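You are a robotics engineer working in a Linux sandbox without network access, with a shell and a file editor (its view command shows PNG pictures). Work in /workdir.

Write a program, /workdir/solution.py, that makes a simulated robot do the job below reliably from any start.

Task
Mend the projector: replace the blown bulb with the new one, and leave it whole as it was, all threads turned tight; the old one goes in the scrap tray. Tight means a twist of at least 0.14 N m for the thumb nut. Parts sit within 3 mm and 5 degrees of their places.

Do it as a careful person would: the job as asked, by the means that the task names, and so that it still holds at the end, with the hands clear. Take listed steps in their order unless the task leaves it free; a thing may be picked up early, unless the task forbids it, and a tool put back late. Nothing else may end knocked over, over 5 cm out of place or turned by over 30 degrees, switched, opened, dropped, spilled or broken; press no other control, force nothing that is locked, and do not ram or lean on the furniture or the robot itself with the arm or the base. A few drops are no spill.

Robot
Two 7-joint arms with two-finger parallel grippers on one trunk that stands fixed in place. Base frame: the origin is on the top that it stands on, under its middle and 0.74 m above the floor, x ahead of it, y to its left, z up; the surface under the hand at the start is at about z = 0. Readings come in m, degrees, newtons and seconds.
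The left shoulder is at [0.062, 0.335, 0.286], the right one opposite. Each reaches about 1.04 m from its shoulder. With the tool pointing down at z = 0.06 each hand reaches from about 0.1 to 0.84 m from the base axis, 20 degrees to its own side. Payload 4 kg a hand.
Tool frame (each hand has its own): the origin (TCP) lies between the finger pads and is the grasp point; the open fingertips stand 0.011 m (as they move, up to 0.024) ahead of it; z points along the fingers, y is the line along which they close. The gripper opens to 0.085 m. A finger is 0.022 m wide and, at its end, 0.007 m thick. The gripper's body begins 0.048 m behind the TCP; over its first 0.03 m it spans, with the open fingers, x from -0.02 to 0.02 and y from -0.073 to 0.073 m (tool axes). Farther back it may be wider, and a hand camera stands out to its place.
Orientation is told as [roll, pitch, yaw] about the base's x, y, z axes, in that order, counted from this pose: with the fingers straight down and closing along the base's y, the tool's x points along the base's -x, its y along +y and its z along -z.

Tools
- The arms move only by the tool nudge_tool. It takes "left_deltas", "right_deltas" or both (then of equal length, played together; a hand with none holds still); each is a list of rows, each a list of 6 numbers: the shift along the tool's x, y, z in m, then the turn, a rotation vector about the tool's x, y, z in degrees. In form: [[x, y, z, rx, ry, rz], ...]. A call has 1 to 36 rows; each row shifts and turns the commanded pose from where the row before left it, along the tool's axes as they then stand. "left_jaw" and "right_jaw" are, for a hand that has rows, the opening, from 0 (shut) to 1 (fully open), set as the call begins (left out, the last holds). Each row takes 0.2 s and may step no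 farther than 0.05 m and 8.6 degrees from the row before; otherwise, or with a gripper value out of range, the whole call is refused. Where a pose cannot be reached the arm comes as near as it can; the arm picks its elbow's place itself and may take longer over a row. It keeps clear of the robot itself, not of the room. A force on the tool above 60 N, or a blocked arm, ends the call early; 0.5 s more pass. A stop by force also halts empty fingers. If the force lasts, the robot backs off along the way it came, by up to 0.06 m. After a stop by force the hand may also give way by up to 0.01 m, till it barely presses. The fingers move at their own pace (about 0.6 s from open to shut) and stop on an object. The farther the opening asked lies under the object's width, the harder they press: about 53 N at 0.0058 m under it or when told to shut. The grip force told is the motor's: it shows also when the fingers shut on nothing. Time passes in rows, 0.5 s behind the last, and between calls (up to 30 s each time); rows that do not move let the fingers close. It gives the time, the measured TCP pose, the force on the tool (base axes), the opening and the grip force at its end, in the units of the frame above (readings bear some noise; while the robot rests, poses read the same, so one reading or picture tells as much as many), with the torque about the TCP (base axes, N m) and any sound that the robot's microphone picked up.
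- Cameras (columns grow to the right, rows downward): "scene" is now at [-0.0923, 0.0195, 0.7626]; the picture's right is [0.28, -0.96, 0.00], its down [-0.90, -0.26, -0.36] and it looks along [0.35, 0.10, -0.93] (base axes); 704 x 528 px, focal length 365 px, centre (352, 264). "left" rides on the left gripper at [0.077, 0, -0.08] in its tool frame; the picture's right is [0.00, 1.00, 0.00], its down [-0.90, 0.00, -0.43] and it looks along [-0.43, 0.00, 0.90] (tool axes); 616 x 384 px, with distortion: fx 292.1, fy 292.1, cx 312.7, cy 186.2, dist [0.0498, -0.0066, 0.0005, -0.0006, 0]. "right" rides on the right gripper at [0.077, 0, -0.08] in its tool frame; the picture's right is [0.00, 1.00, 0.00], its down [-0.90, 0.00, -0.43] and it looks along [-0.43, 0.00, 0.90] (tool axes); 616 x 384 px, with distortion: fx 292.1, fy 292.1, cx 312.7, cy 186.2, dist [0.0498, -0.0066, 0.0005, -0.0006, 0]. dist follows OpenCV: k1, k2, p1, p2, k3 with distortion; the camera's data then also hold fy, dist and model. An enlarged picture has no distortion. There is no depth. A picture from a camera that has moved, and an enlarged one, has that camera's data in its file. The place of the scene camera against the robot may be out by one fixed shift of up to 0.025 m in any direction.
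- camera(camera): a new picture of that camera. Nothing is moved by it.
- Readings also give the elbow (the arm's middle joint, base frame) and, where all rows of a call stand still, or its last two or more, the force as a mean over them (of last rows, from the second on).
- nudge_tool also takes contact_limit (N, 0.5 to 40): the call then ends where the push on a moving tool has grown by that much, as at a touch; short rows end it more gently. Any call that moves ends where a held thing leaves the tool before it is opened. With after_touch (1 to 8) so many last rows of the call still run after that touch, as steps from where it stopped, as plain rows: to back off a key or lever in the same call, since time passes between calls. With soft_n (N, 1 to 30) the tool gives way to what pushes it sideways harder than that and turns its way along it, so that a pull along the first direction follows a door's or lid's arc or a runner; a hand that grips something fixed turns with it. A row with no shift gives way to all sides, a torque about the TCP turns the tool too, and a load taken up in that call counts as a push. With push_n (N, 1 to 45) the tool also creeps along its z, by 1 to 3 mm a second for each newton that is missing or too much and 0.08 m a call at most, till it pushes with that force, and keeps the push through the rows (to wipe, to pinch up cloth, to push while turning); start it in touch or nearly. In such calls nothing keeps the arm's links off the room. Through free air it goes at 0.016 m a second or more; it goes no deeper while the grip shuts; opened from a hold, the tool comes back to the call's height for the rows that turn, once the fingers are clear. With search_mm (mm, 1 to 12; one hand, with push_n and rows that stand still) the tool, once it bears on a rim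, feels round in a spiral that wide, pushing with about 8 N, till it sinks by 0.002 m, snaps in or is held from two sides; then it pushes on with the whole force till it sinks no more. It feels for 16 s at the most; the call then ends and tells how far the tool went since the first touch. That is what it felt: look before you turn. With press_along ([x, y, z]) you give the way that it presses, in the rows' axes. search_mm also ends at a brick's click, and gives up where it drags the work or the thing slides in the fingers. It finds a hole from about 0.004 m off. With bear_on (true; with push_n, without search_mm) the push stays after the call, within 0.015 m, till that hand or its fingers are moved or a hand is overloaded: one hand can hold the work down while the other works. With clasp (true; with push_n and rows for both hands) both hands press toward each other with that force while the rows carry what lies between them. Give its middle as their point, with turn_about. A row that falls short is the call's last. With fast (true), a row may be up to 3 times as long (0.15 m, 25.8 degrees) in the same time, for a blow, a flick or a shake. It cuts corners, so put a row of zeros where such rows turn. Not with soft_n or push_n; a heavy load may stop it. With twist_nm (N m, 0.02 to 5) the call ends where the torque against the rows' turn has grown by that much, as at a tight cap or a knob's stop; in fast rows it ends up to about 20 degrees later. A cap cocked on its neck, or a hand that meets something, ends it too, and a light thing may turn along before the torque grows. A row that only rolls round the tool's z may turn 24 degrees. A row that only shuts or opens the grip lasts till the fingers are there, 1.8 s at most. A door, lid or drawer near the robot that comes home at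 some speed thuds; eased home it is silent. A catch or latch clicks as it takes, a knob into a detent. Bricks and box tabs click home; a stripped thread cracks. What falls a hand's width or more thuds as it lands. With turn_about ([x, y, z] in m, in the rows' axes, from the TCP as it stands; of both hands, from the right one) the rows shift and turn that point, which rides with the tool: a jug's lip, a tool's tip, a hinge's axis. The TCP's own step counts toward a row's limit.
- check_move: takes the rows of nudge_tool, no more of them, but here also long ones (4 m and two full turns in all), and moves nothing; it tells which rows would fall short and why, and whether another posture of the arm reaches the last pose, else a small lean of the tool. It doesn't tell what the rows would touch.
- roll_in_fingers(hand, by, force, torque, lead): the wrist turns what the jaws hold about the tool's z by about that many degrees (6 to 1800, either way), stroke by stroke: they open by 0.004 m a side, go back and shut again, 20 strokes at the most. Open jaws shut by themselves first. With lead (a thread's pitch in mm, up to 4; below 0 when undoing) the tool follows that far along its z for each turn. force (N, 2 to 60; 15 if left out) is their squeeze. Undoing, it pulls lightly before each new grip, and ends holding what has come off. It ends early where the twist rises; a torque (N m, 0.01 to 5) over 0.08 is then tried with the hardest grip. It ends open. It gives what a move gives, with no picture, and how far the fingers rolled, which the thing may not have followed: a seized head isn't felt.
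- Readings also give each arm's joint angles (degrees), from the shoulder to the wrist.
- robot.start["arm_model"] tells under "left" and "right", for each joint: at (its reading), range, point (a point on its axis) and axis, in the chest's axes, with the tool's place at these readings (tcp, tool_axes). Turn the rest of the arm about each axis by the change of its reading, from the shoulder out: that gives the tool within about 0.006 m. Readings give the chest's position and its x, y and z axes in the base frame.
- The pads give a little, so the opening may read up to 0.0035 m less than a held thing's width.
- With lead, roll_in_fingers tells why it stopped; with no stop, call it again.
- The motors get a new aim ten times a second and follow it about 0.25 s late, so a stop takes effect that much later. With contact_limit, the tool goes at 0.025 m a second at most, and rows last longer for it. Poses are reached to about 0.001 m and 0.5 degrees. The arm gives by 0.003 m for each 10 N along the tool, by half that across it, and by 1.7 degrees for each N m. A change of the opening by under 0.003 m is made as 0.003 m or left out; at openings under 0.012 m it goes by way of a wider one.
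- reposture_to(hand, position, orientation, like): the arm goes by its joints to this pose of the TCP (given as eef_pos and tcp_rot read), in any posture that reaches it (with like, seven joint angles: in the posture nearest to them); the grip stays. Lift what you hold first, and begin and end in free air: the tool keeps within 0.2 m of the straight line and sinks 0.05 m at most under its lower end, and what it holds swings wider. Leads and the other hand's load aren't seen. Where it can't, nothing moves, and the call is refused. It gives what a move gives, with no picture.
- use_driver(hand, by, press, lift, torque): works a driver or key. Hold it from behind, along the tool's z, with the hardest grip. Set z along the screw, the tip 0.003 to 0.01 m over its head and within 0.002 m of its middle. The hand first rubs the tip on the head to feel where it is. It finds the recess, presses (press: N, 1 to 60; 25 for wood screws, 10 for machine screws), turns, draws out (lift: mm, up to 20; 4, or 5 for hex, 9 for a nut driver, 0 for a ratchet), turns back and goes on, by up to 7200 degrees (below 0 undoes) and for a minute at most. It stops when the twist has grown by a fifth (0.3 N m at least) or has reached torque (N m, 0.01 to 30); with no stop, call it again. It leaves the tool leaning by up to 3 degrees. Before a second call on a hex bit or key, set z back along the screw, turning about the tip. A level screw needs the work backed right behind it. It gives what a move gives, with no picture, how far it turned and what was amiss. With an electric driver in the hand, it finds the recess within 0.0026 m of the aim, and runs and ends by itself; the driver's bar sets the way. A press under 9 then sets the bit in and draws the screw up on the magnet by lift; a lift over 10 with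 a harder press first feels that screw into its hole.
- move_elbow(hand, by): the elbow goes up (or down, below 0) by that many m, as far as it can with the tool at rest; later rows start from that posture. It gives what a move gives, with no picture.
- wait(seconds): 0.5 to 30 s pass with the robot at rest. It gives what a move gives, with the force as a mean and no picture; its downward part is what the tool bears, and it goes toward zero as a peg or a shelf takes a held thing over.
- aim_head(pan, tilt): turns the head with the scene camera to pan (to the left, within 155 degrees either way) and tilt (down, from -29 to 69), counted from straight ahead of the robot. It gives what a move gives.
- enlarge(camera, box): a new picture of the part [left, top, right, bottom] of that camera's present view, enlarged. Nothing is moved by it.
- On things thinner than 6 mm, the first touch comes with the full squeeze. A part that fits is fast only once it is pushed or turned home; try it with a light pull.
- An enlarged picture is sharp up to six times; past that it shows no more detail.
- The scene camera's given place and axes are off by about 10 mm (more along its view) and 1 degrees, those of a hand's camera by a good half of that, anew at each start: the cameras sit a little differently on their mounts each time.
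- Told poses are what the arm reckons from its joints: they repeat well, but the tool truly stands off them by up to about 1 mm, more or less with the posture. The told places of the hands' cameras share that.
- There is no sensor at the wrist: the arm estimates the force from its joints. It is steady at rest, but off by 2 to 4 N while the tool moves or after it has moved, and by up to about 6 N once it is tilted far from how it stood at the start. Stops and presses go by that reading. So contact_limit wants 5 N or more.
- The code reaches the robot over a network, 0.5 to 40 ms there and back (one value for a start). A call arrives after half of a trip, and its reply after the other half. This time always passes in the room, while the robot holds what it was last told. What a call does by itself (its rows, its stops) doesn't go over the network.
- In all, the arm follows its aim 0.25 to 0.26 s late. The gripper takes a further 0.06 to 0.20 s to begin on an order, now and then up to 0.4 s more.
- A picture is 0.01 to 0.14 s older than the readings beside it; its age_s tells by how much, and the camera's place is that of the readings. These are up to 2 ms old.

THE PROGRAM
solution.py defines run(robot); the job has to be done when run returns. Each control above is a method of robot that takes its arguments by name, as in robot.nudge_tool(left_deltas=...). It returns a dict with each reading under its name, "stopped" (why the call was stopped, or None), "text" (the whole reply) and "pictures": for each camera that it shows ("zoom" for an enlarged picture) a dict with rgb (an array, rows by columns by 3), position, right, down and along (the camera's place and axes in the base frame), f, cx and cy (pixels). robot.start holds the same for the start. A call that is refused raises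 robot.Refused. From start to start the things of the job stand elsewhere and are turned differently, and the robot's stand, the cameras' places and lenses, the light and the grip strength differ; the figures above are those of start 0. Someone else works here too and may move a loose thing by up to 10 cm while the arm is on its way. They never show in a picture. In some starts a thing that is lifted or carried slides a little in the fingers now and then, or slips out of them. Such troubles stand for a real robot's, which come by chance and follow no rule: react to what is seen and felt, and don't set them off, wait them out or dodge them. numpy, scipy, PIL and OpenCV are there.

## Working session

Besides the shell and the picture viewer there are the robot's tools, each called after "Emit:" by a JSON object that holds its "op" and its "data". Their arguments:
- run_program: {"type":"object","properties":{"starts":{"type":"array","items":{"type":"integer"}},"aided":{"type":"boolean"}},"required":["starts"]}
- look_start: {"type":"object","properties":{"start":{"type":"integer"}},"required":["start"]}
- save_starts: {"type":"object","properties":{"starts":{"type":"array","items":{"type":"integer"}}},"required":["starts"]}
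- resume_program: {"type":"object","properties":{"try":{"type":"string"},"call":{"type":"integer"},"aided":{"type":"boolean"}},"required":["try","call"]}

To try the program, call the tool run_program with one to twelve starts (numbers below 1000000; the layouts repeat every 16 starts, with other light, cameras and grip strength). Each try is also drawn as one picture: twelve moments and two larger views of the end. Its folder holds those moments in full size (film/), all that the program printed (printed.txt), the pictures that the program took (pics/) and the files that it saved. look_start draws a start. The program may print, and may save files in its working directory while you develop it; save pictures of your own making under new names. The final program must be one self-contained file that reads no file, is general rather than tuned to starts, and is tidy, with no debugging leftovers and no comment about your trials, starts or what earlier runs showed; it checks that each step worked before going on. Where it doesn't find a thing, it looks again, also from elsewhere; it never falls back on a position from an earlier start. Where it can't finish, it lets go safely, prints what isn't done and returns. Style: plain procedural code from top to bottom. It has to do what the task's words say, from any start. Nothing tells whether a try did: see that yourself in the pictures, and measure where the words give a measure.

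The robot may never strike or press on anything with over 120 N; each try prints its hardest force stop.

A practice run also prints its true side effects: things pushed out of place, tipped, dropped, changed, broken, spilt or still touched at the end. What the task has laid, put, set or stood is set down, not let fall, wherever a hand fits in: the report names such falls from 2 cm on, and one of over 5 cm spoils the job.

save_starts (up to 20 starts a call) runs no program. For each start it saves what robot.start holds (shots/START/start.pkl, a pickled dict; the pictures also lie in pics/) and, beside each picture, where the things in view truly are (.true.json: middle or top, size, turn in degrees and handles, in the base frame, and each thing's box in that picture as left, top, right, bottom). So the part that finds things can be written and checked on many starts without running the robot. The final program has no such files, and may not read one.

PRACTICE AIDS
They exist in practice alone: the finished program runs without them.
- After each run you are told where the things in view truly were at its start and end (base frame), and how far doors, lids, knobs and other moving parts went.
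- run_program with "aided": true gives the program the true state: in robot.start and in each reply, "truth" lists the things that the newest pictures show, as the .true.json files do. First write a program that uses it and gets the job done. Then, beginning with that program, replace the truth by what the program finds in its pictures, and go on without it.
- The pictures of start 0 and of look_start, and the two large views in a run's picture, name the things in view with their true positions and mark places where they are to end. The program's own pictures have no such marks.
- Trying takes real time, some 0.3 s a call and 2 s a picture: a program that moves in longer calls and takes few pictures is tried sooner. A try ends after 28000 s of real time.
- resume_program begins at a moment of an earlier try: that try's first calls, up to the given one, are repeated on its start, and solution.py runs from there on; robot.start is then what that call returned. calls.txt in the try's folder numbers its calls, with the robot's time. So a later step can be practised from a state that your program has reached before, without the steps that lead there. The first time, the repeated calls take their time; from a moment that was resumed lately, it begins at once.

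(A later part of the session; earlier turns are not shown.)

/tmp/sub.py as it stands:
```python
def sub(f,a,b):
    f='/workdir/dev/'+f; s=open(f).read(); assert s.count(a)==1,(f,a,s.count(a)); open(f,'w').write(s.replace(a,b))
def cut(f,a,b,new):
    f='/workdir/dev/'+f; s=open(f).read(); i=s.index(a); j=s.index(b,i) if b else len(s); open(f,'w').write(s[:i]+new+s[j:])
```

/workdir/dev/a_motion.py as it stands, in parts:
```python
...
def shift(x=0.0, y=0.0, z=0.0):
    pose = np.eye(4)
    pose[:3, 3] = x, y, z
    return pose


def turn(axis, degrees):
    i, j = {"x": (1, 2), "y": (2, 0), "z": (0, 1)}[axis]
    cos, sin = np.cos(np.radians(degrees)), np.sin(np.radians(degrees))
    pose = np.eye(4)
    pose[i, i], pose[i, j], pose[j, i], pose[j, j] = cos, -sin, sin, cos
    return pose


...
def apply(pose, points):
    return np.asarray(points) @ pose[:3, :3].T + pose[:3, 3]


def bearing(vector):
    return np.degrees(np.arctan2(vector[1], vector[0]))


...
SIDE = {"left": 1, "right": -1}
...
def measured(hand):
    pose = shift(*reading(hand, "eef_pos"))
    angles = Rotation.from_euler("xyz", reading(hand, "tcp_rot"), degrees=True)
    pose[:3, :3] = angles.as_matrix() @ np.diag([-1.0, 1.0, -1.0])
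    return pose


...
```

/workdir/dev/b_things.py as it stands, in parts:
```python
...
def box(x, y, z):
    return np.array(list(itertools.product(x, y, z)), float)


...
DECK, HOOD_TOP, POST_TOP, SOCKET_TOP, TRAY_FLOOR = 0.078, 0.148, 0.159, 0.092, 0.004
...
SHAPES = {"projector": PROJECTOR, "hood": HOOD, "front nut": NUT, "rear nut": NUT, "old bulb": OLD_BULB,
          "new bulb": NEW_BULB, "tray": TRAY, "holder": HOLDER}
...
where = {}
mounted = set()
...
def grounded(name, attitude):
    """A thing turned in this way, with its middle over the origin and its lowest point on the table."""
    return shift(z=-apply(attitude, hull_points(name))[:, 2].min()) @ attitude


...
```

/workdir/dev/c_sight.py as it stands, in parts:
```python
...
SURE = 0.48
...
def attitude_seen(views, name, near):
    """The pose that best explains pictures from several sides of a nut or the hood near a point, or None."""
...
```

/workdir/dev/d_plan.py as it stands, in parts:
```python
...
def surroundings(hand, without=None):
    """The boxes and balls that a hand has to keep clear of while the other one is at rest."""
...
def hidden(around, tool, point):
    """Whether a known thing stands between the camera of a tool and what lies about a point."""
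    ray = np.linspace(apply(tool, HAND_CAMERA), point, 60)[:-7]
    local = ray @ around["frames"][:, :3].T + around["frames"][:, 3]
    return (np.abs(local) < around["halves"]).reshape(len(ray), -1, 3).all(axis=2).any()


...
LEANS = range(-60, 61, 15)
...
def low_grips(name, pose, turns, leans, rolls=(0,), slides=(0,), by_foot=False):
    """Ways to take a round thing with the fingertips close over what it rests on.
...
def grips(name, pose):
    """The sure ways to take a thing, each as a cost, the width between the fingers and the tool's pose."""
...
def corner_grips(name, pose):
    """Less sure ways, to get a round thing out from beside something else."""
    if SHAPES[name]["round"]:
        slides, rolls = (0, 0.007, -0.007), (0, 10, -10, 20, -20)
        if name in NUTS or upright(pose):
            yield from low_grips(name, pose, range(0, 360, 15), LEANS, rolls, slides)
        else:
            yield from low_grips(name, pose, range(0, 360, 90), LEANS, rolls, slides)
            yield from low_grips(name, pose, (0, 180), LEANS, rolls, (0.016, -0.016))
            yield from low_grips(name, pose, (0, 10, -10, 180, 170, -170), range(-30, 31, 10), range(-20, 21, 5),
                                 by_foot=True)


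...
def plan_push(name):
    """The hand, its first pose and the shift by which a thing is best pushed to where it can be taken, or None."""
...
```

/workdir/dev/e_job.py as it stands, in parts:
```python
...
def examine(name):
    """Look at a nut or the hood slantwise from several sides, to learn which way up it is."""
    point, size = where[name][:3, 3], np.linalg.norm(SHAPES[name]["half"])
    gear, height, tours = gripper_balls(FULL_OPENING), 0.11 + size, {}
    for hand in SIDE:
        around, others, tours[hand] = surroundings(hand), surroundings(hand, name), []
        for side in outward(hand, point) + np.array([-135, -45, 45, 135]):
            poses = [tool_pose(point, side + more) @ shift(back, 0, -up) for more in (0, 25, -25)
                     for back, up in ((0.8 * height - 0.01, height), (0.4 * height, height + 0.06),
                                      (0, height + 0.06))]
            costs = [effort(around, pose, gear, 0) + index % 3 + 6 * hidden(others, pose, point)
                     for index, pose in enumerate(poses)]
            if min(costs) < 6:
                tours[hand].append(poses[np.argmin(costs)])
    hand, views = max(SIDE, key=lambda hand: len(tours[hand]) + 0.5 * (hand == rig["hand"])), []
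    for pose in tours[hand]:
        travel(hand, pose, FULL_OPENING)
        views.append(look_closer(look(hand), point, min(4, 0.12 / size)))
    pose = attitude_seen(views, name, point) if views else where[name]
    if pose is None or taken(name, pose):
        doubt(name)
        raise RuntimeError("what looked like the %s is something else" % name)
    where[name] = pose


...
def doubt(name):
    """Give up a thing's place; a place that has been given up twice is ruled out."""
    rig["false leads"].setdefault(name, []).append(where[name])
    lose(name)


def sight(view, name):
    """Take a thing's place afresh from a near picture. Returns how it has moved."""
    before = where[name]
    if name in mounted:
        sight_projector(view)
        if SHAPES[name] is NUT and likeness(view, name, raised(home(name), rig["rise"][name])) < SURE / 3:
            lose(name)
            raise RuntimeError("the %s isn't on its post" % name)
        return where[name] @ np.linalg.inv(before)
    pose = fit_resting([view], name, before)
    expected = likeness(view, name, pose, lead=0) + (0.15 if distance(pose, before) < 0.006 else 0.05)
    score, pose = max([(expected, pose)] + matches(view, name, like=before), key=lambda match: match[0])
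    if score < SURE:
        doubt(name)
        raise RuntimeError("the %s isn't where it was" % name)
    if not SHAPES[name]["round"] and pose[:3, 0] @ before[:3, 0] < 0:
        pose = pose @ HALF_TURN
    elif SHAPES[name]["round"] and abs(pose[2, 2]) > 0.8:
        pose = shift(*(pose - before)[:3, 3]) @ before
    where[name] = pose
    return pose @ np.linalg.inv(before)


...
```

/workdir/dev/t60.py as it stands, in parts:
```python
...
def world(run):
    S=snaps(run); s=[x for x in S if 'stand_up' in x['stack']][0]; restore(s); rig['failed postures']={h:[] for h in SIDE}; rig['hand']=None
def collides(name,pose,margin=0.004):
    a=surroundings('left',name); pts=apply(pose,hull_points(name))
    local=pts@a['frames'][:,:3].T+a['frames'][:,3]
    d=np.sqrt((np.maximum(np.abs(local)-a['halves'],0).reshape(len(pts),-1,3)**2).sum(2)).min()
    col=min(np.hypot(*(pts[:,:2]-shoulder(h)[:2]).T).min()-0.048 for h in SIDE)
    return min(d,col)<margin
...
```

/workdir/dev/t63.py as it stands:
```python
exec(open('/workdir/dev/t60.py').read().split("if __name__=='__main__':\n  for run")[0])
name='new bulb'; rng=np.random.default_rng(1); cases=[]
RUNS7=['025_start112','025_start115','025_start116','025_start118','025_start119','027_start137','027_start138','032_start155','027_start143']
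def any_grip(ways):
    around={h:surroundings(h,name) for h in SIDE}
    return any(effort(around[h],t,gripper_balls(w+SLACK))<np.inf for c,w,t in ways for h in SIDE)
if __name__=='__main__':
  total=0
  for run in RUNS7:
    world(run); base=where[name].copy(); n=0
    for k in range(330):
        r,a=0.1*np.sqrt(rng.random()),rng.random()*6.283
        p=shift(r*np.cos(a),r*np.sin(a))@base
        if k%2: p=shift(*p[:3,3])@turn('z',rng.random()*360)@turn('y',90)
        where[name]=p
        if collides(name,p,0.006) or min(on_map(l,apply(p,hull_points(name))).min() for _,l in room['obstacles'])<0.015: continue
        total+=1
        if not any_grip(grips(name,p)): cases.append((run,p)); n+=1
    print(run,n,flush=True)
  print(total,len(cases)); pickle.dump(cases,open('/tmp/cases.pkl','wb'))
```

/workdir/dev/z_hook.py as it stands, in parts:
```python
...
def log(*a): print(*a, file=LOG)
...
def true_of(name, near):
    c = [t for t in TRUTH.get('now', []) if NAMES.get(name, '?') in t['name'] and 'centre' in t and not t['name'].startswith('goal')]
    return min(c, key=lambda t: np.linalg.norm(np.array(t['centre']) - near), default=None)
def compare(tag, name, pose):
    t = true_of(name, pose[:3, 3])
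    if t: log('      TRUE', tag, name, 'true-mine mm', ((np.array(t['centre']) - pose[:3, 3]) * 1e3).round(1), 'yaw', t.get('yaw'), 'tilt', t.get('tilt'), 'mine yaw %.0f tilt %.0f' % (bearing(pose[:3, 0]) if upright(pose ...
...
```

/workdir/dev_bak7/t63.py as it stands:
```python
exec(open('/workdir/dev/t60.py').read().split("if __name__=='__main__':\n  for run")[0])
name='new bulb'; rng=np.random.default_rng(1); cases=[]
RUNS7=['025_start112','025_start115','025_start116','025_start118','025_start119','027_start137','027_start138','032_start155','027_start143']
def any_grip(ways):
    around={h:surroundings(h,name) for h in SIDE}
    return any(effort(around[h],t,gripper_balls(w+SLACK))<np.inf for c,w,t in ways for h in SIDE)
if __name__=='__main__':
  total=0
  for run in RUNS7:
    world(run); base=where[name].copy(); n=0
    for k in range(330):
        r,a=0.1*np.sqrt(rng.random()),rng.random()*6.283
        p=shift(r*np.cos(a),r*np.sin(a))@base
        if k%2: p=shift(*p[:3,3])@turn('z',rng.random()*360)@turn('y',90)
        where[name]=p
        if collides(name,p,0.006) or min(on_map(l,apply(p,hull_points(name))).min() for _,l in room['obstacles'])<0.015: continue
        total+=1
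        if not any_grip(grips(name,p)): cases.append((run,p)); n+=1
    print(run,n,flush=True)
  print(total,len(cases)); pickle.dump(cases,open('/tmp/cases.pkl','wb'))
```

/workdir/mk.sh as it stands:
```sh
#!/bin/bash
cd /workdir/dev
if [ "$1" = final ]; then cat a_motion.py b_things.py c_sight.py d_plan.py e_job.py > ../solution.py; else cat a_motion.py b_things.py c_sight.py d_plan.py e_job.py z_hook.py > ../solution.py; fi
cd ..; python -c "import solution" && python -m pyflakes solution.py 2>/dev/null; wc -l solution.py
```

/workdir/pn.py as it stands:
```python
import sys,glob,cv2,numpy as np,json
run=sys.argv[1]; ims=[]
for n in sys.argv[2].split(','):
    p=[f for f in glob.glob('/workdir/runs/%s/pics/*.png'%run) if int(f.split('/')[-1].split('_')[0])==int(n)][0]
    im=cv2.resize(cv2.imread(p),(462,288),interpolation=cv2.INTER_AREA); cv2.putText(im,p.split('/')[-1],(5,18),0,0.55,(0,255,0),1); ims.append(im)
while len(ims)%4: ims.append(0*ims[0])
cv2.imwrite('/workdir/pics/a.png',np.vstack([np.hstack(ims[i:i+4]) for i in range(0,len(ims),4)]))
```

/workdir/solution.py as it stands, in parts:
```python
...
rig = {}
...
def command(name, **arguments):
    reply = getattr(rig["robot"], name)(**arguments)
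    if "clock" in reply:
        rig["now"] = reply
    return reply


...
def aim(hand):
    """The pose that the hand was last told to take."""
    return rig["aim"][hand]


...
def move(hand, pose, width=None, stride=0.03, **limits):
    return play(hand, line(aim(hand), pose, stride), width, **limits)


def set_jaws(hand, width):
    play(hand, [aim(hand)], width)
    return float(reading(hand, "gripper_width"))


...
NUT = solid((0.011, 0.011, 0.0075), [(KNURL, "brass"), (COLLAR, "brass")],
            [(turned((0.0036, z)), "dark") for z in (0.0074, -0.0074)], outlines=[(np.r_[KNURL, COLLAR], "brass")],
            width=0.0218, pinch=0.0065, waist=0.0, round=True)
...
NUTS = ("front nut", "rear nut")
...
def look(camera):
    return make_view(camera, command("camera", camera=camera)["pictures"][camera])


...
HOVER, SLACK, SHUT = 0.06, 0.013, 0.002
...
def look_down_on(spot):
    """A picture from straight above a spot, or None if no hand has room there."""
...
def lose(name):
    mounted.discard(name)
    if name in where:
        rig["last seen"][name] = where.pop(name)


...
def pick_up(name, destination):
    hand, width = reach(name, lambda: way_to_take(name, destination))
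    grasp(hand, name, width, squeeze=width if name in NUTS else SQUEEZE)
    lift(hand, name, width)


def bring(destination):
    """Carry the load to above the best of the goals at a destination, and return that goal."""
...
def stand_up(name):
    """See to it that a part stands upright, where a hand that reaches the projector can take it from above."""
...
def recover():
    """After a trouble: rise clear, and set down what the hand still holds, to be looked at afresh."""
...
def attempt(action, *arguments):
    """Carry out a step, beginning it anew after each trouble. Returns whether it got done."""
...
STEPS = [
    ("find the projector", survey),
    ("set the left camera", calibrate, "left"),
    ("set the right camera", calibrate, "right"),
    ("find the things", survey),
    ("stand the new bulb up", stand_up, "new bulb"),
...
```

View /workdir/pics/a.png

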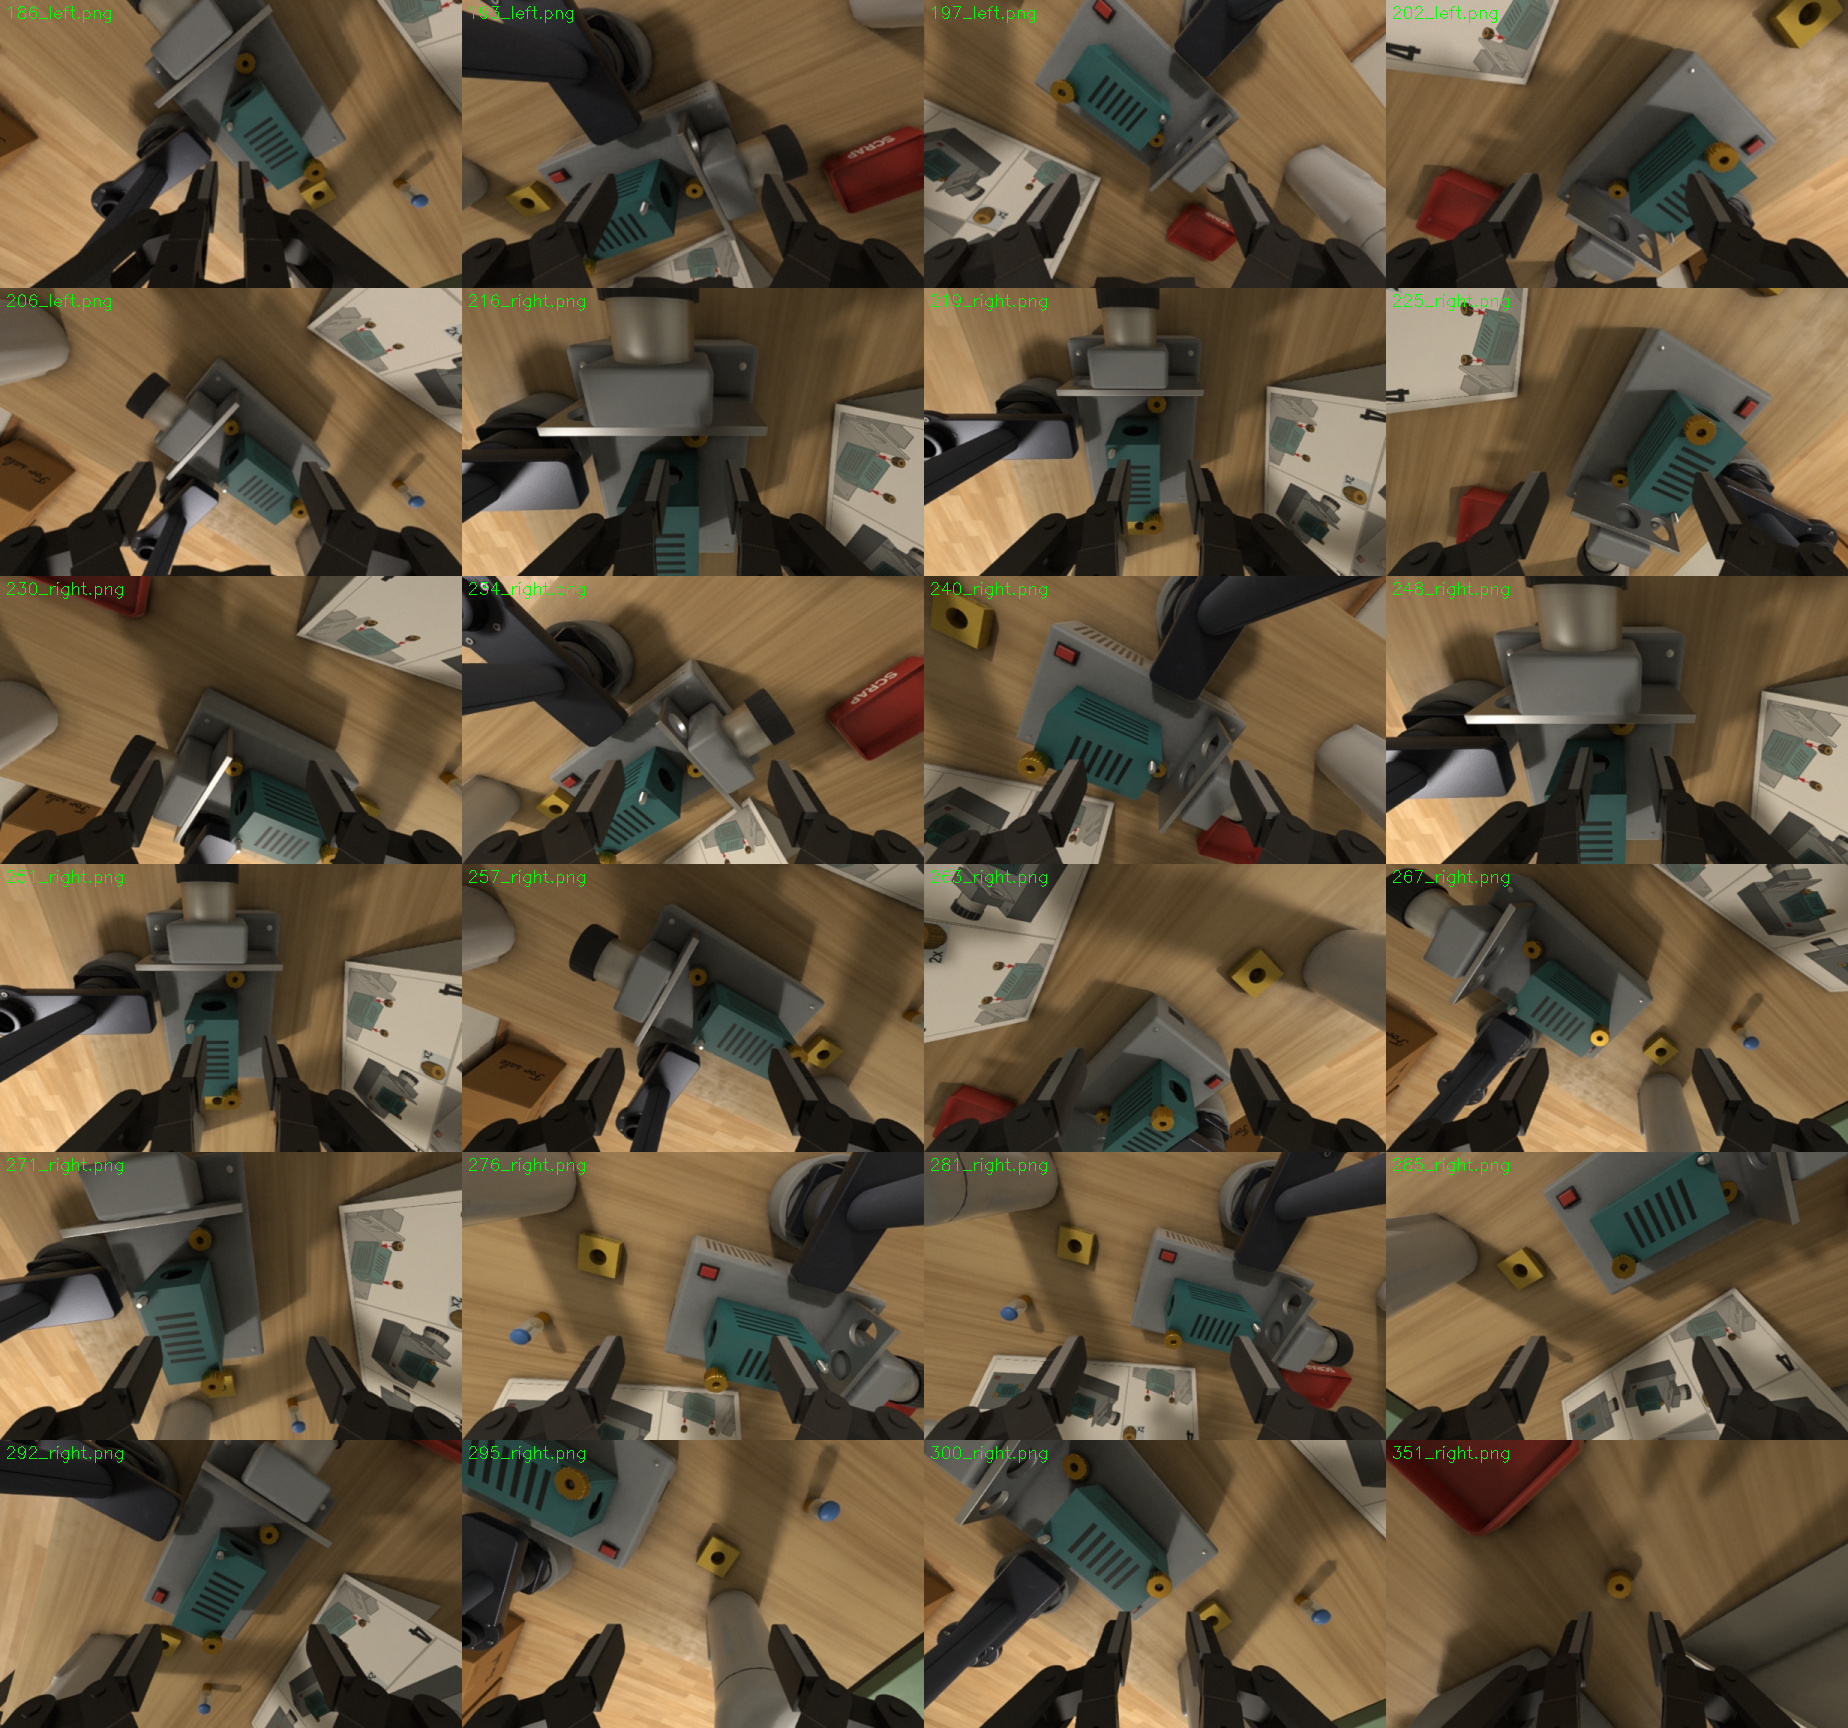

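```bash
cd /workdir && ./mk.sh && python pn.py 035_start182 485,487,494,499,503,507,515,521,527,538,546,552,593,599,603,607,610,618,626,630,634,637,644,648
```

```text
2037 solution.py
```

View /workdir/pics/a.png

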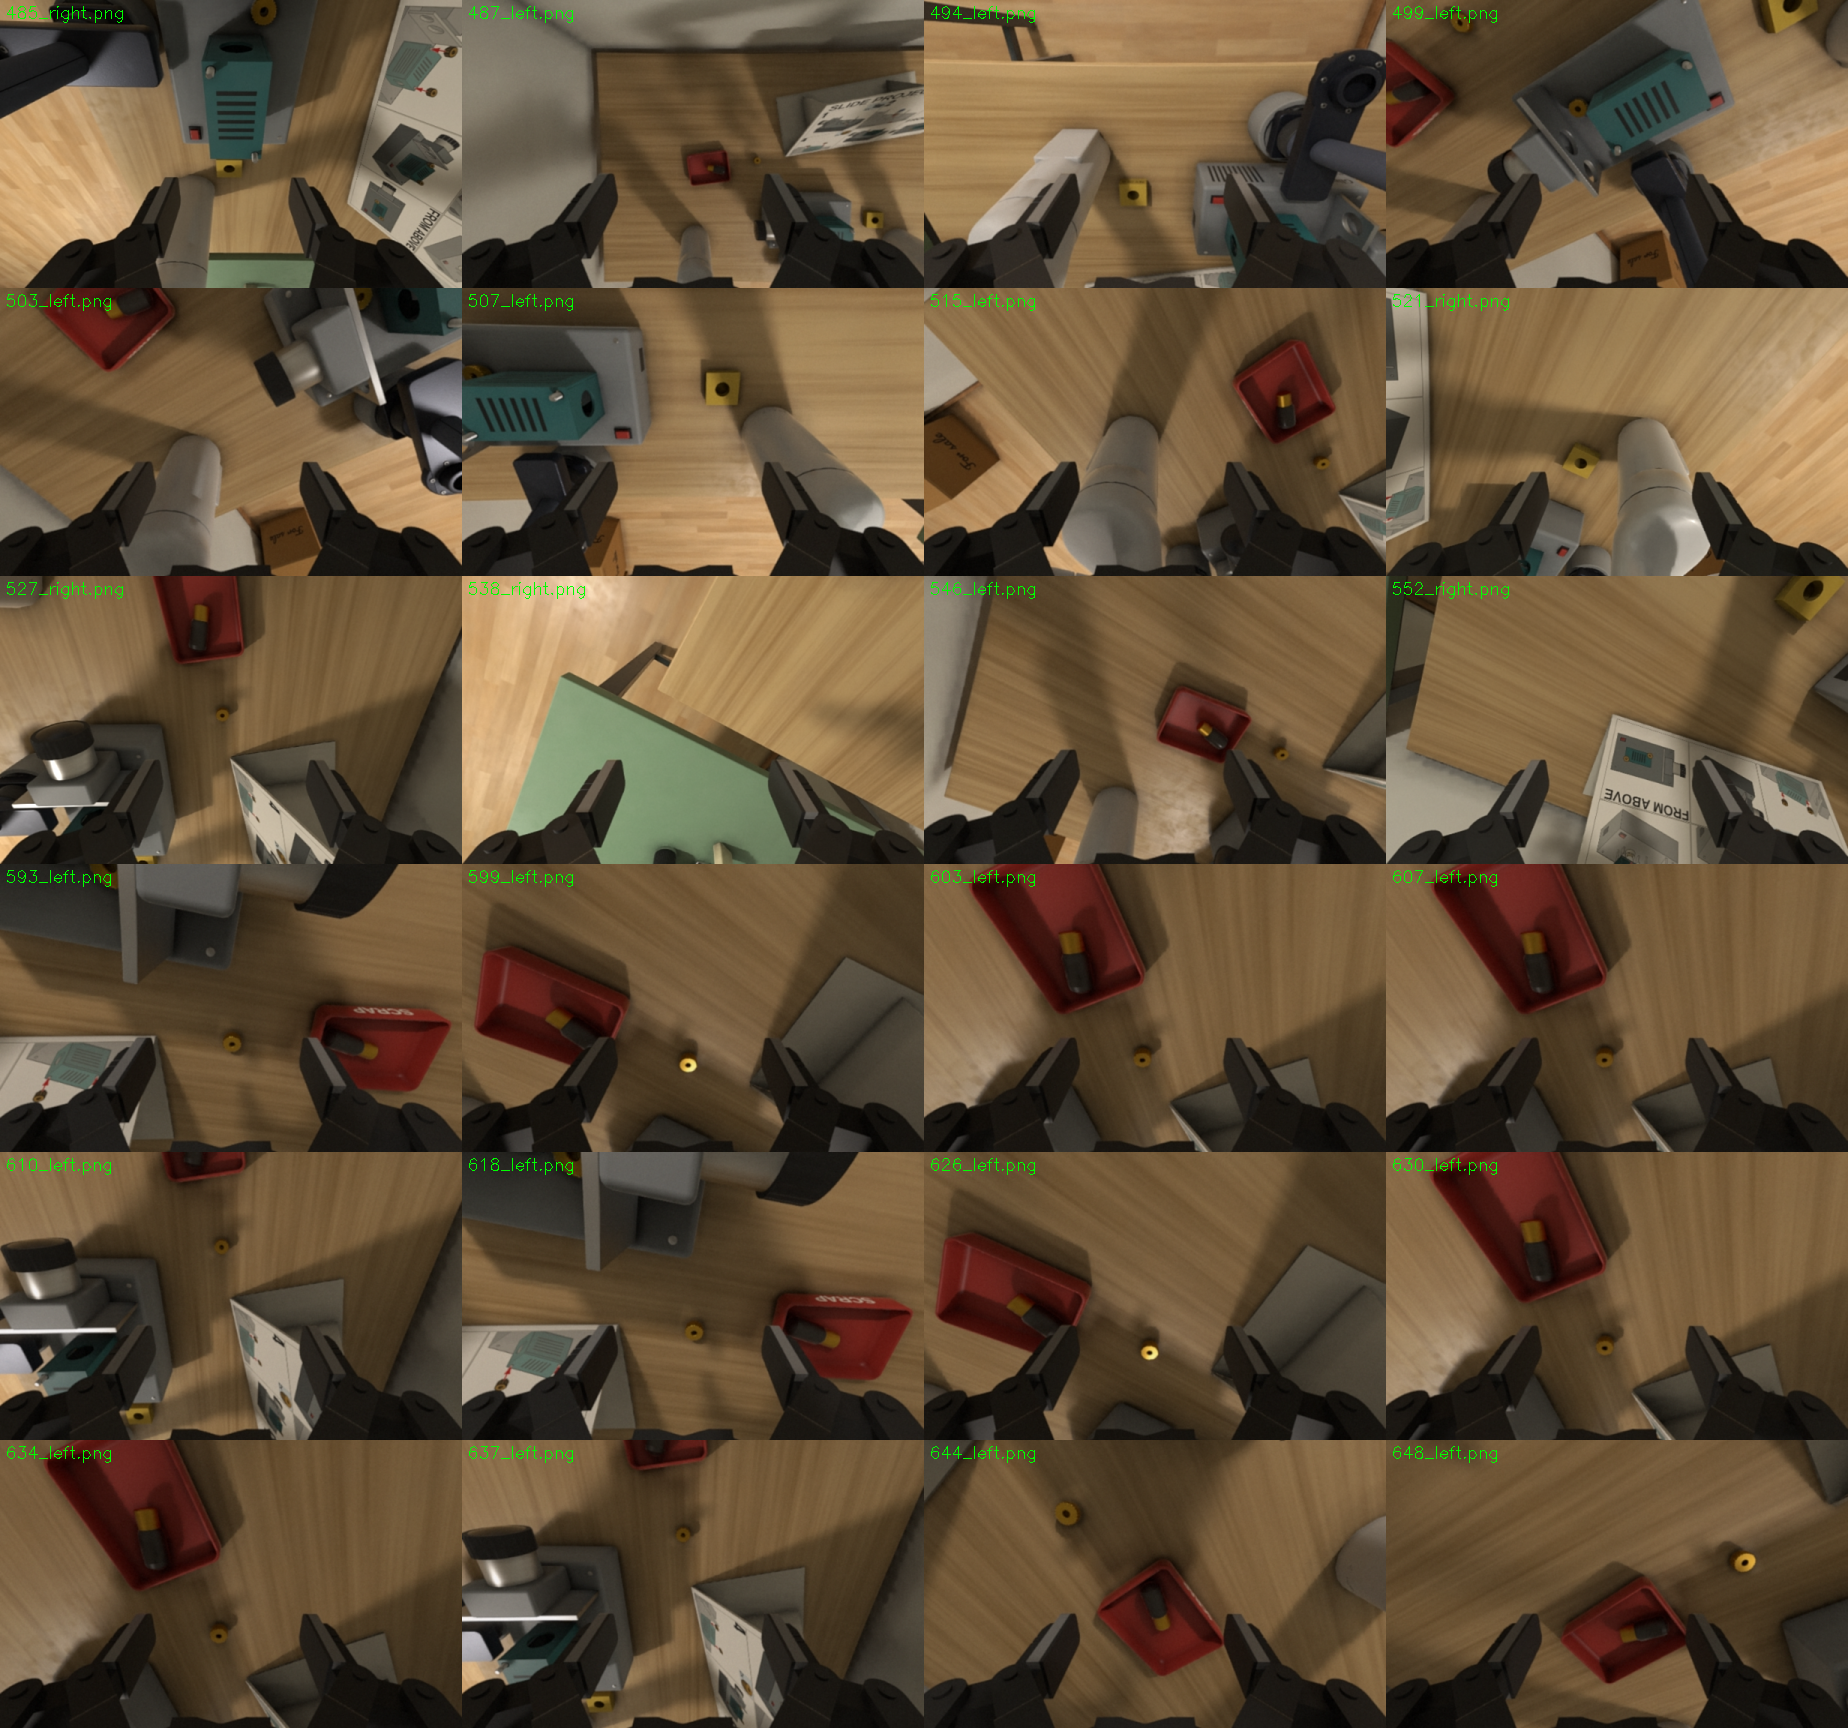

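```bash
cd /workdir && cat > dev/t69.py <<'E'
exec(open('/workdir/dev/t63.py').read().split("if __name__=='__main__':\n  total")[0])
name='front nut'
def code():
    around={h:surroundings(h,name) for h in SIDE}
    if any_grip(grips(name,where[name])): return '.'
    if any_grip(corner_grips(name,where[name])): return 'c'
    return 'p' if plan_push(name) else 'X'
for run in sys.argv[1:]:
    world(run); mounted.discard(name); where.pop('new bulb'); P=where['projector']; keep={k:where[k] for k in('hood','rear nut')}
    print(run,P[:2,3].round(2),'%.0f'%bearing(P[:3,0]))
    for y in (0.062,0.04,0.02,0,-0.02,-0.04,-0.062):
        row=''
        for x in (-0.085,-0.065,-0.04,0,0.04,0.064,0.076,0.088,0.125):
            where.update(keep); where[name]=P@shift(x,y,DECK+0.0076)@turn('y',180)
            if collides(name,where[name],0.0): row+=' # '; continue
            a=code(); b=' '
            if a=='X':
                where.pop('hood'); where.pop('rear nut'); b=code()
            row+=' '+a+b
        print('   ',row,flush=True)
E
export OMP_NUM_THREADS=1; (timeout 570 python dev/t69.py 025_start118 025_start119 > /tmp/a0 2>&1 & timeout 570 python dev/t69.py 025_start113 027_start136 > /tmp/a1 2>&1; wait); paste /tmp/a0 /tmp/a1
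```

```text
025_start118 [ 0.15 -0.04] 90	025_start113 [0.15 0.13] -90
     .  .  c  c  c  c  c  c  XX	     .  .  .  .  .  .  .  c  XX
     .  .  X. c  c  Xc c  XX XX	     c  .  p  .  .  c  c  XX XX
     .  .  X. XX Xc c  c  XX XX	     .  c  X. Xp Xc c  c  XX XX
     .  c  XX Xc XX c  c  XX XX	     .  p  XX Xc XX c  c  XX XX
     .  .  X. XX X. c  c  XX XX	     c  p  Xc XX X. c  c  XX XX
     .  .  .  .  .  c  c  c  XX	     c  p  .  .  .  c  c  X. XX
     .  .  .  .  .  .  .  .  p 	     .  .  .  .  .  .  .  .  XX
025_start119 [ 0.2  -0.01] -90	027_start136 [0.2  0.19] -90
     .  .  .  .  .  .  .  c  p 	     .  .  .  .  .  .  .  c  XX
     .  .  p  .  .  c  c  XX XX	     .  .  p  .  .  c  c  Xp XX
     .  .  X. Xp Xc c  c  XX XX	     .  .  X. Xp Xc c  c  XX XX
     .  c  XX Xc XX c  c  XX XX	     .  c  XX Xc XX c  c  XX XX
     .  .  X. XX X. c  c  XX XX	     .  c  XX Xp X. c  c  XX XX
     .  .  .  .  .  c  c  c  XX	
     .  .  .  .  .  .  c  .  XX	
```

```bash
cd /workdir && cat > dev/t70.py <<'E'
exec(open('/workdir/dev/t63.py').read().split("if __name__=='__main__':\n  total")[0])
name='front nut'; sl=(0,.007,-.007); H=range(0,360,15)
V={'old':lambda p:corner_grips(name,p),'7':lambda p:low_grips(name,p,H,(7,-7),(0,),sl),'5':lambda p:low_grips(name,p,H,(5,-5),(0,),sl),'10':lambda p:low_grips(name,p,H,(10,-10),(0,),sl),
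   's9':lambda p:low_grips(name,p,H,(0,7,-7),(0,),(.009,-.009)),'h5':lambda p:low_grips(name,p,range(0,360,5),(7,-7),(0,),sl)}
rng=np.random.default_rng(3); tot={k:0 for k in V}; n=0
for run in sys.argv[1:]:
    world(run); mounted.discard(name); where.pop('new bulb'); P=where['projector']
    for k in range(24):
        tilt=[0,180,180,45,90,0][k%6]
        p=P@shift(rng.uniform(0.078,0.089),rng.uniform(-.06,.06),DECK)@turn('z',rng.random()*360)@grounded(name,turn('y',tilt)); where[name]=p
        if any_grip(grips(name,p)) or any_grip(corner_grips(name,p)): continue
        r={k:any_grip(f(p)) for k,f in V.items() if k!='old'}; n+=1
        for k in r: tot[k]+=r[k]
        print(run[4:],apply(np.linalg.inv(P),p[:3,3])[:2].round(3),tilt,[k for k in r if r[k]],flush=True)
print(n,tot)
E
export OMP_NUM_THREADS=1; (timeout 570 python dev/t70.py 025_start118 025_start119 > /tmp/a0 2>&1 & timeout 570 python dev/t70.py 025_start113 027_start136 > /tmp/a1 2>&1; wait); paste /tmp/a0 /tmp/a1
```

```text
start118 [ 0.089 -0.026] 0 ['7', '5', 's9', 'h5']	start113 [ 0.089 -0.026] 0 ['7', '5', 's9', 'h5']
start118 [ 0.086 -0.025] 0 ['5', '10', 's9', 'h5']	start113 [ 0.086 -0.025] 0 ['5', '10', 's9', 'h5']
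start118 [ 0.089 -0.024] 180 ['10', 's9', 'h5']	start113 [ 0.089 -0.024] 180 ['10', 's9', 'h5']
start118 [0.088 0.01 ] 180 []	start113 [0.088 0.01 ] 180 []
start118 [0.08 0.04] 180 ['s9']	start113 [ 0.088 -0.035] 0 ['7', '5', 'h5']
start118 [0.086 0.038] 180 ['5']	start113 [0.086 0.038] 180 ['5']
start118 [0.086 0.045] 45 []	start113 [ 0.088 -0.027] 0 ['7', '5', 'h5']
start118 [ 0.088 -0.027] 0 ['7', '5', 'h5']	start136 [0.087 0.035] 0 ['5', 's9']
start119 [0.087 0.035] 0 ['5', 's9', 'h5']	start136 [0.089 0.025] 90 ['7', 's9', 'h5']
start119 [0.089 0.025] 90 ['7', 's9', 'h5']	start136 [ 0.085 -0.016] 0 ['5', '10', 's9', 'h5']
start119 [ 0.085 -0.016] 0 ['5', '10', 's9', 'h5']	start136 [0.085 0.02 ] 180 ['5', 'h5']
start119 [0.085 0.02 ] 180 ['5', 'h5']	start136 [ 0.087 -0.013] 90 []
start119 [ 0.087 -0.013] 90 []	start136 [0.088 0.008] 45 []
start119 [0.088 0.008] 45 []	start136 [0.088 0.041] 90 ['h5']
start119 [0.088 0.041] 90 ['h5']	start136 [0.087 0.038] 0 ['5']
start119 [0.087 0.038] 0 ['5']	start136 [ 0.084 -0.047] 180 ['7', '5', 's9', 'h5']
start119 [ 0.085 -0.02 ] 0 ['5', '10', 's9', 'h5']	start136 [ 0.085 -0.02 ] 0 ['5', '10', 's9', 'h5']
17 {'old': 0, '7': 3, '5': 9, '10': 4, 's9': 8, 'h5': 10}	17 {'old': 0, '7': 5, '5': 11, '10': 4, 's9': 8, 'h5': 11}
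```

```bash
cd /workdir && python - <<'E'
exec(open('/tmp/sub.py').read())
sub('d_plan.py','''            yield from low_grips(name, pose, range(0, 360, 15), LEANS, rolls, slides)
''','''            yield from low_grips(name, pose, range(0, 360, 15), LEANS, rolls, slides)
            yield from low_grips(name, pose, range(0, 360, 5), (4, -4, 8, -8), slides=slides)
''')
sub('e_job.py','''def sight(view, name):
    """Take a thing's place afresh from a near picture. Returns how it has moved."""
''','''def screened(hand, name):
    """Whether a known thing hides some of a nut or a bulb from a hand's camera."""
    others, points = surroundings(hand, name), where[name][:3, 3] + box((-0.008, 0.008), (-0.008, 0.008), (0.005,))
    return SHAPES[name]["round"] and any(hidden(others, measured(hand), point) for point in points)


def sight(view, name):
    """Take a thing's place afresh from a near picture. Returns how it has moved.
    If it can't be made out because something stands in front of it, its place holds."""
''')
sub('e_job.py','''    if score < SURE:
        doubt(name)
        raise RuntimeError("the %s isn't where it was" % name)
''','''    if score < SURE:
        if screened(view["camera"], name):
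            return np.eye(4)
        doubt(name)
        raise RuntimeError("the %s isn't where it was" % name)
''')
sub('e_job.py','''    pose = attitude_seen(views, name, point) if views else where[name]
''','''    pose = attitude_seen(views, name, point) if views else None
''')
E
export OMP_NUM_THREADS=1; (timeout 570 python dev/t70.py 025_start118 025_start119 > /tmp/a0 2>&1 & timeout 570 python dev/t70.py 025_start113 027_start136 > /tmp/a1 2>&1; wait); paste /tmp/a0 /tmp/a1; grep -n "sight(" dev/e_job.py; sed -n 145,156p runs/035_start182/calls.txt; cat dev/z_drop.py
```

```text
start118 [0.086 0.045] 45 []	start136 [ 0.087 -0.013] 90 []
start119 [ 0.087 -0.013] 90 []	start136 [0.088 0.008] 45 []
start119 [0.088 0.008] 45 []	start136 [0.088 0.041] 90 ['h5']
start119 [0.088 0.041] 90 ['h5']	3 {'old': 0, '7': 0, '5': 0, '10': 0, 's9': 0, 'h5': 1}
4 {'old': 0, '7': 0, '5': 0, '10': 0, 's9': 0, 'h5': 1}	
228:def sight(view, name):
306:        goal = sight(view, name) @ tool
412:    sight(look(hand), name)
580:            sight(view, "tray")
592:        moved = sight(look(hand), "tray") @ goal
145 308.1 s nudge_tool
146 312.4 s nudge_tool
147 313.1 s nudge_tool
148 314.2 s nudge_tool
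149 318.1 s nudge_tool
150 318.8 s nudge_tool
151 319.5 s nudge_tool
152 321.4 s nudge_tool
153 322.9 s wait
154 324.0 s nudge_tool
155 326.1 s nudge_tool
156 326.1 s camera


DICE = np.random.default_rng()
def att(p): return 'z%+.2f x%+.2f y%+.2f yaw %.0f' % (p[2, 2], p[2, 0], p[2, 1], bearing(p[:3, 0]) if abs(p[2, 0]) < .7 else bearing(p[:3, 2]))
_ex = examine
def examine(name):
    try: _ex(name)
    finally:
        if name in where: log('      EXAMINED', name, att(where[name])); compare('examined', name, where[name])
def drop(name):
    stand_up(name)
    hand, width = reach(name, lambda: plan(name, to_table))
    grasp(hand, name, width); lift(hand, name, width)
    around = surroundings(hand, name); gear = np.r_[gripper_balls(width + SLACK), placed(rig['load']['hold'], cover(SHAPES[name]['blocks'], 0.025))]
    for _ in range(200):
        if name == 'hood':
            p = aim(hand)[:3, 3] + np.r_[DICE.uniform(-.03, .03, 2), DICE.uniform(-0.04, 0.03)]
            pose = shift(*p) @ turn('z', DICE.uniform(0, 360)) @ turn('y', DICE.uniform(20, 70)) @ turn('z', DICE.uniform(0, 360)) @ FINGERS_DOWN
        else:
            a = DICE.uniform(0.3, 1); p = home(name)[:3, 3] * a + (1 - a) * aim(hand)[:3, 3] * [1, 1, 0] + [0, 0, DICE.uniform(.03, .08)]
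            pose = tool_pose(p, DICE.uniform(0, 360), DICE.uniform(-25, 25))
        if effort(around, pose, gear, 0) < 3: break
    travel(hand, pose)
    log('DROP', name, pose[:3, 3].round(3))
    rig['last seen'][name] = measured(hand) @ rig['load']['hold']; log('      HELD', att(rig['last seen'][name])); rig['load'] = None; set_jaws(hand, width + SLACK)
    recover()
def drop_once(name):
    try: drop(name)
    except (RuntimeError, rig['robot'].Refused) as e:
        log('!!! TROUBLE in drop', e); attempt(recover)
def drops(name, n): return [('drop', drop_once, name), ('stand', clear_away, name), ('stand', stand_up, name)] * n
STEPS[11:11] = drops('front nut', 2) + drops('rear nut', 1)
STEPS[8:8] = drops('hood', 2)
```

```bash
cd /workdir && ./mk.sh && cat >> solution.py <<'E'
class Keep(set):
    def update(self, names): set.update(self, [n for n in names if n != 'front nut'])
mounted = Keep()
E
```

```text
2047 solution.py
```

Emit:
{"op": "resume_program", "data": {"try": "035_start182", "call": 155, "aided": true}}

```text
start 182: the program ran to its end; ended at 1640 s after 597 calls; force stops 0; side effects: none; picture: runs/036_start182/film.png
truly, at the start (base frame, m): lamp hood middle [0.15, -0.035, 0.113], turned -90.0 degrees; new bulb middle [0.273, -0.112, 0.013], turned 177.0 degrees; thumb nut middle [0.13, 0.01, 0.155], turned -90.0 degrees; thumb nut middle [0.17, -0.08, 0.155], turned -90.0 degrees; proj scrap top [0.307, 0.287, 0.004], turned -82.0 degrees; leaflet middle [0.475, -0.151, 0.133], turned -79.0 degrees; scrap tray middle [0.307, 0.287, 0.014], turned -82.0 degrees; slide projector middle [0.15, 0.014, 0.08], turned -90.0 degrees; bulb holder middle [0.14, -0.245, 0.009], turned -90.0 degrees
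truly, at the end (base frame, m): lamp hood middle [0.15, -0.034, 0.113], turned -90.0 degrees; thumb nut middle [0.13, 0.01, 0.155], turned -62.0 degrees; thumb nut middle [0.17, -0.08, 0.155], turned 36.0 degrees; blown bulb middle [0.305, 0.267, 0.017], turned 169.0 degrees; proj scrap top [0.307, 0.287, 0.004], turned -82.0 degrees
Trouble: what looked like the front nut is something else
Trouble: the fingers closed to 0.0 mm on the rear nut
The projector is mended.
```

```bash
cd /workdir && awk '/STEP take_nut_off front/,/STEP take_nut_off rear/' runs/036_start182/log.txt | grep -v ">travel \|travel>set_jaws\|   pic " | cut -c1-185 | head -50; grep -n "TROUBLE the fingers" -B8 -A14 runs/036_start182/log.txt | grep -v ">travel \|travel>set_jaws" | cut -c1-185
```

```text
=== STEP take_nut_off front nut
      seek front nut left None
      seek front nut scene [ 0.148 -0.003  0.159]
      TRUE seek front nut true-mine mm [ 22.3 -77.4  -4. ] yaw -90.0 tilt 0 mine yaw 144 tilt 90
!!! TROUBLE what looked like the front nut is something else
 445.6 recover l [223.1, 49.5, 286.1] [0.2, 0.0, -145.3] F[0, -3, 0] M-0.07 w84.8 g0 q[64, 4, 4, 107, 0, 69, -94]  
 446.3 recover l [223.1, 49.4, 286.1] [0.2, 0.0, -145.3] F[0, -3, 0] M-0.08 w84.8 g0 q[64, 4, 4, 107, 0, 69, -94]  
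      seek front nut left [0.174 0.038 0.089]
      TRUE seek front nut true-mine mm [-0.3  0.7 -3. ] yaw 63.0 tilt 0 mine yaw 1 tilt 90
      sight front nut moved [0. 0. 0. 0. 0. 0.] like 0.29
      TRUE sight front nut true-mine mm [-1.1 -1.   0.5] yaw 63.0 tilt 0 mine yaw 0 tilt 0
 514.3 take_nut_off>clear_away>pick_up>reach>feel_down r [175.1, 39.5, 104.3] [-0.1, -0.1, -90.0] F[0, -2, 0] M0.27 w34.9 g0 q[73, 27, 1, 114, -1, 38, 18]  
 515.4 take_nut_off>clear_away>pick_up>grasp>set_jaws r [175.1, 39.5, 104.0] [-0.1, 0.0, -90.0] F[-1, -2, 0] M0.25 w22.1 g51 q[73, 27, 1, 114, -1, 38, 18]  
 518.3 take_nut_off>clear_away>pick_up>lift r [174.7, 39.9, 164.2] [-0.1, 0.0, -90.0] F[0, -2, 0] M-0.09 w22.1 g50 q[73, 21, 0, 110, 0, 49, 18]  
 535.4 take_nut_off>clear_away>set_on_table>lower>feel_down r [329.5, 99.5, 40.1] [-0.2, 0.2, -119.7] F[3, -2, 0] M0.18 w22.1 g51 q[58, 45, 1, 93, -1, 42, 4]  
 537.9 take_nut_off>clear_away>set_on_table>lower>feel_down r [329.7, 99.8, 25.7] [-0.2, 0.2, -119.7] F[1, -4, 3] M0.24 w22.1 g51 q[58, 46, 1, 94, -1, 40, 4] STOP stopped in row 10 (rig
      LOWER front nut -0.3
 538.8 take_nut_off>clear_away>set_on_table>let_go>set_jaws r [329.7, 99.9, 25.6] [-0.2, 0.2, -120.2] F[0, -3, 3] M0.19 w34.9 g0 q[58, 46, 1, 94, -1, 40, 3]  
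 540.1 take_nut_off>clear_away>set_on_table>let_go r [329.8, 99.7, 85.5] [-0.2, 0.2, -120.2] F[2, -2, -1] M0.05 w34.9 g0 q[58, 40, 1, 92, -1, 48, 3]  
      sight front nut moved [ 0.4 -1.   0.   0.   0.   0. ] like 0.91
      TRUE sight front nut true-mine mm [ 1.  -0.2  0.5] yaw 33.0 tilt 0 mine yaw -120 tilt 0
=== STEP take_nut_off rear nut
558-      sight rear nut moved [-0.2 -0.1  0.   0.   0.   0. ] like 0.85
559-      TRUE sight rear nut true-mine mm [ 0.7 -1.1  0.5] yaw -135.0 tilt 0 mine yaw -120 tilt 0
560-1277.0 screw_on>put_on>pick_up>reach>true_up r [450.3, 130.7, 86.0] [-0.2, 0.2, -119.7] F[1, -1, 1] M0.19 w35.3 g0 q[49, 51, 0, 68, 0, 61, 11]  
561-1279.9 screw_on>put_on>pick_up>reach>feel_down r [450.2, 130.8, 25.7] [-0.2, 0.2, -119.8] F[2, 0, 2] M0.17 w35.3 g0 q[49, 56, -1, 70, 0, 54, 10]  
562-1281.0 screw_on>put_on>pick_up>grasp>set_jaws r [450.2, 130.8, 25.6] [-0.2, 0.1, -119.8] F[2, 1, 2] M0.17 w0.0 g38 q[49, 56, -1, 70, 0, 54, 10]  
563-1282.5 screw_on>put_on>pick_up>grasp>give_up_grip>recover r [450.2, 130.8, 25.6] [-0.2, 0.2, -119.8] F[2, 0, 2] M0.17 w0.0 g38 q[49, 56, -1, 70, 0, 54, 10]  
564-1283.4 screw_on>put_on>pick_up>grasp>give_up_grip>recover>set_jaws r [450.2, 130.8, 25.6] [-0.2, 0.2, -119.8] F[2, 0, 2] M0.17 w12.8 g0 q[49, 56, -1, 70, 0, 54, 10]  
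565-1288.7 screw_on>put_on>pick_up>grasp>give_up_grip>recover r [450.1, 131.7, 146.9] [-0.2, 0.2, -119.7] F[1, -3, 1] M-0.15 w12.8 g0 q[49, 48, -1, 64, 1, 69, 10]  
566:!!! TROUBLE the fingers closed to 0.0 mm on the rear nut
567-1290.2 recover r [450.0, 131.6, 146.2] [-0.2, 0.2, -119.7] F[1, -3, 1] M-0.16 w12.8 g0 q[49, 48, -1, 64, 1, 69, 10]  
568-1295.5 recover r [450.0, 131.7, 265.9] [-0.2, 0.2, -119.7] F[0, -1, -2] M-0.06 w12.8 g0 q[49, 44, -2, 49, 1, 87, 10]  
569-   pic 96 camera right screw_on>put_on>stand_up>find>viewpoints>look
570-   pic 97 enlarge right screw_on>put_on>stand_up>find>seek>look_closer
571-      seek rear nut right [0.546 0.135 0.008]
572-      TRUE seek rear nut true-mine mm [1.2 0.7 0.5] yaw -138.0 tilt 0 mine yaw -180 tilt 180
577-   pic 98 camera right screw_on>put_on>stand_up>find>examine>look
578-   pic 99 enlarge right screw_on>put_on>stand_up>find>examine>look_closer
```

```bash
cd /workdir && cat > dev/z_drop2.py <<'E'


DICE = np.random.default_rng()
_ex = examine
def examine(name):
    try: _ex(name)
    finally:
        if name in where: log('      EXAMINED', name, where[name][:3, 3].round(3), 'z%+.2f' % where[name][2, 2]); compare('examined', name, where[name])
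def drop(name):
    stand_up(name)
    pick_up(name, to_projector); hand = rig['load']['hand']
    bring(to_projector)
    a = DICE.uniform(0, 6.28); r = DICE.choice([0.002, 0.004, 0.012, 0.025])
    move(hand, shift(r * np.cos(a), r * np.sin(a), DICE.uniform(-0.035, 0.0)) @ aim(hand))
    rig['last seen'][name] = measured(hand) @ rig['load']['hold']; log('DROP', name, r, rig['last seen'][name][:3, 3].round(3))
    rig['load'] = None; set_jaws(hand, NUT['width'] + SLACK)
    command('wait', seconds=1.5)
    recover()
    look('scene')
    log('LANDED', [(t['centre'], t.get('tilt')) for t in TRUTH['now'] if 'thumb nut' in t['name'] and not t['name'].startswith('goal')])
_run = run
def run(robot):
    global print
    STEPS[6:] = [('x', retire)]
    say = print; print = lambda *a: log(*a)
    _run(robot); out = []
    for name in NUTS:
        if name == 'rear nut' and not attempt(take_nut_off, name): break
        for k in range(4 if name == 'front nut' else 2):
            if not attempt(drop, name): out.append('nodrop'); break
            t = rig['now']['clock']; ok = attempt(clear_away, name) and attempt(stand_up, name)
            if ok:
                look_down_on(where[name][:3, 3]); tr = true_of(name, where[name][:3, 3])
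                ok = 'ok' if tr and np.linalg.norm(np.array(tr['centre']) - where[name][:3, 3]) < 0.006 and tr.get('tilt', 0) < 10 else 'WRONG'
            out.append('%s:%s:%.0f' % (name[0], ok, rig['now']['clock'] - t)); log('RESULT', out[-1])
            if ok != 'ok': attempt(recover); lose(name); break
    say(' '.join(out))
E
./mk.sh && cat dev/z_drop2.py >> solution.py && python -c "import solution"
```

```text
2047 solution.py
```

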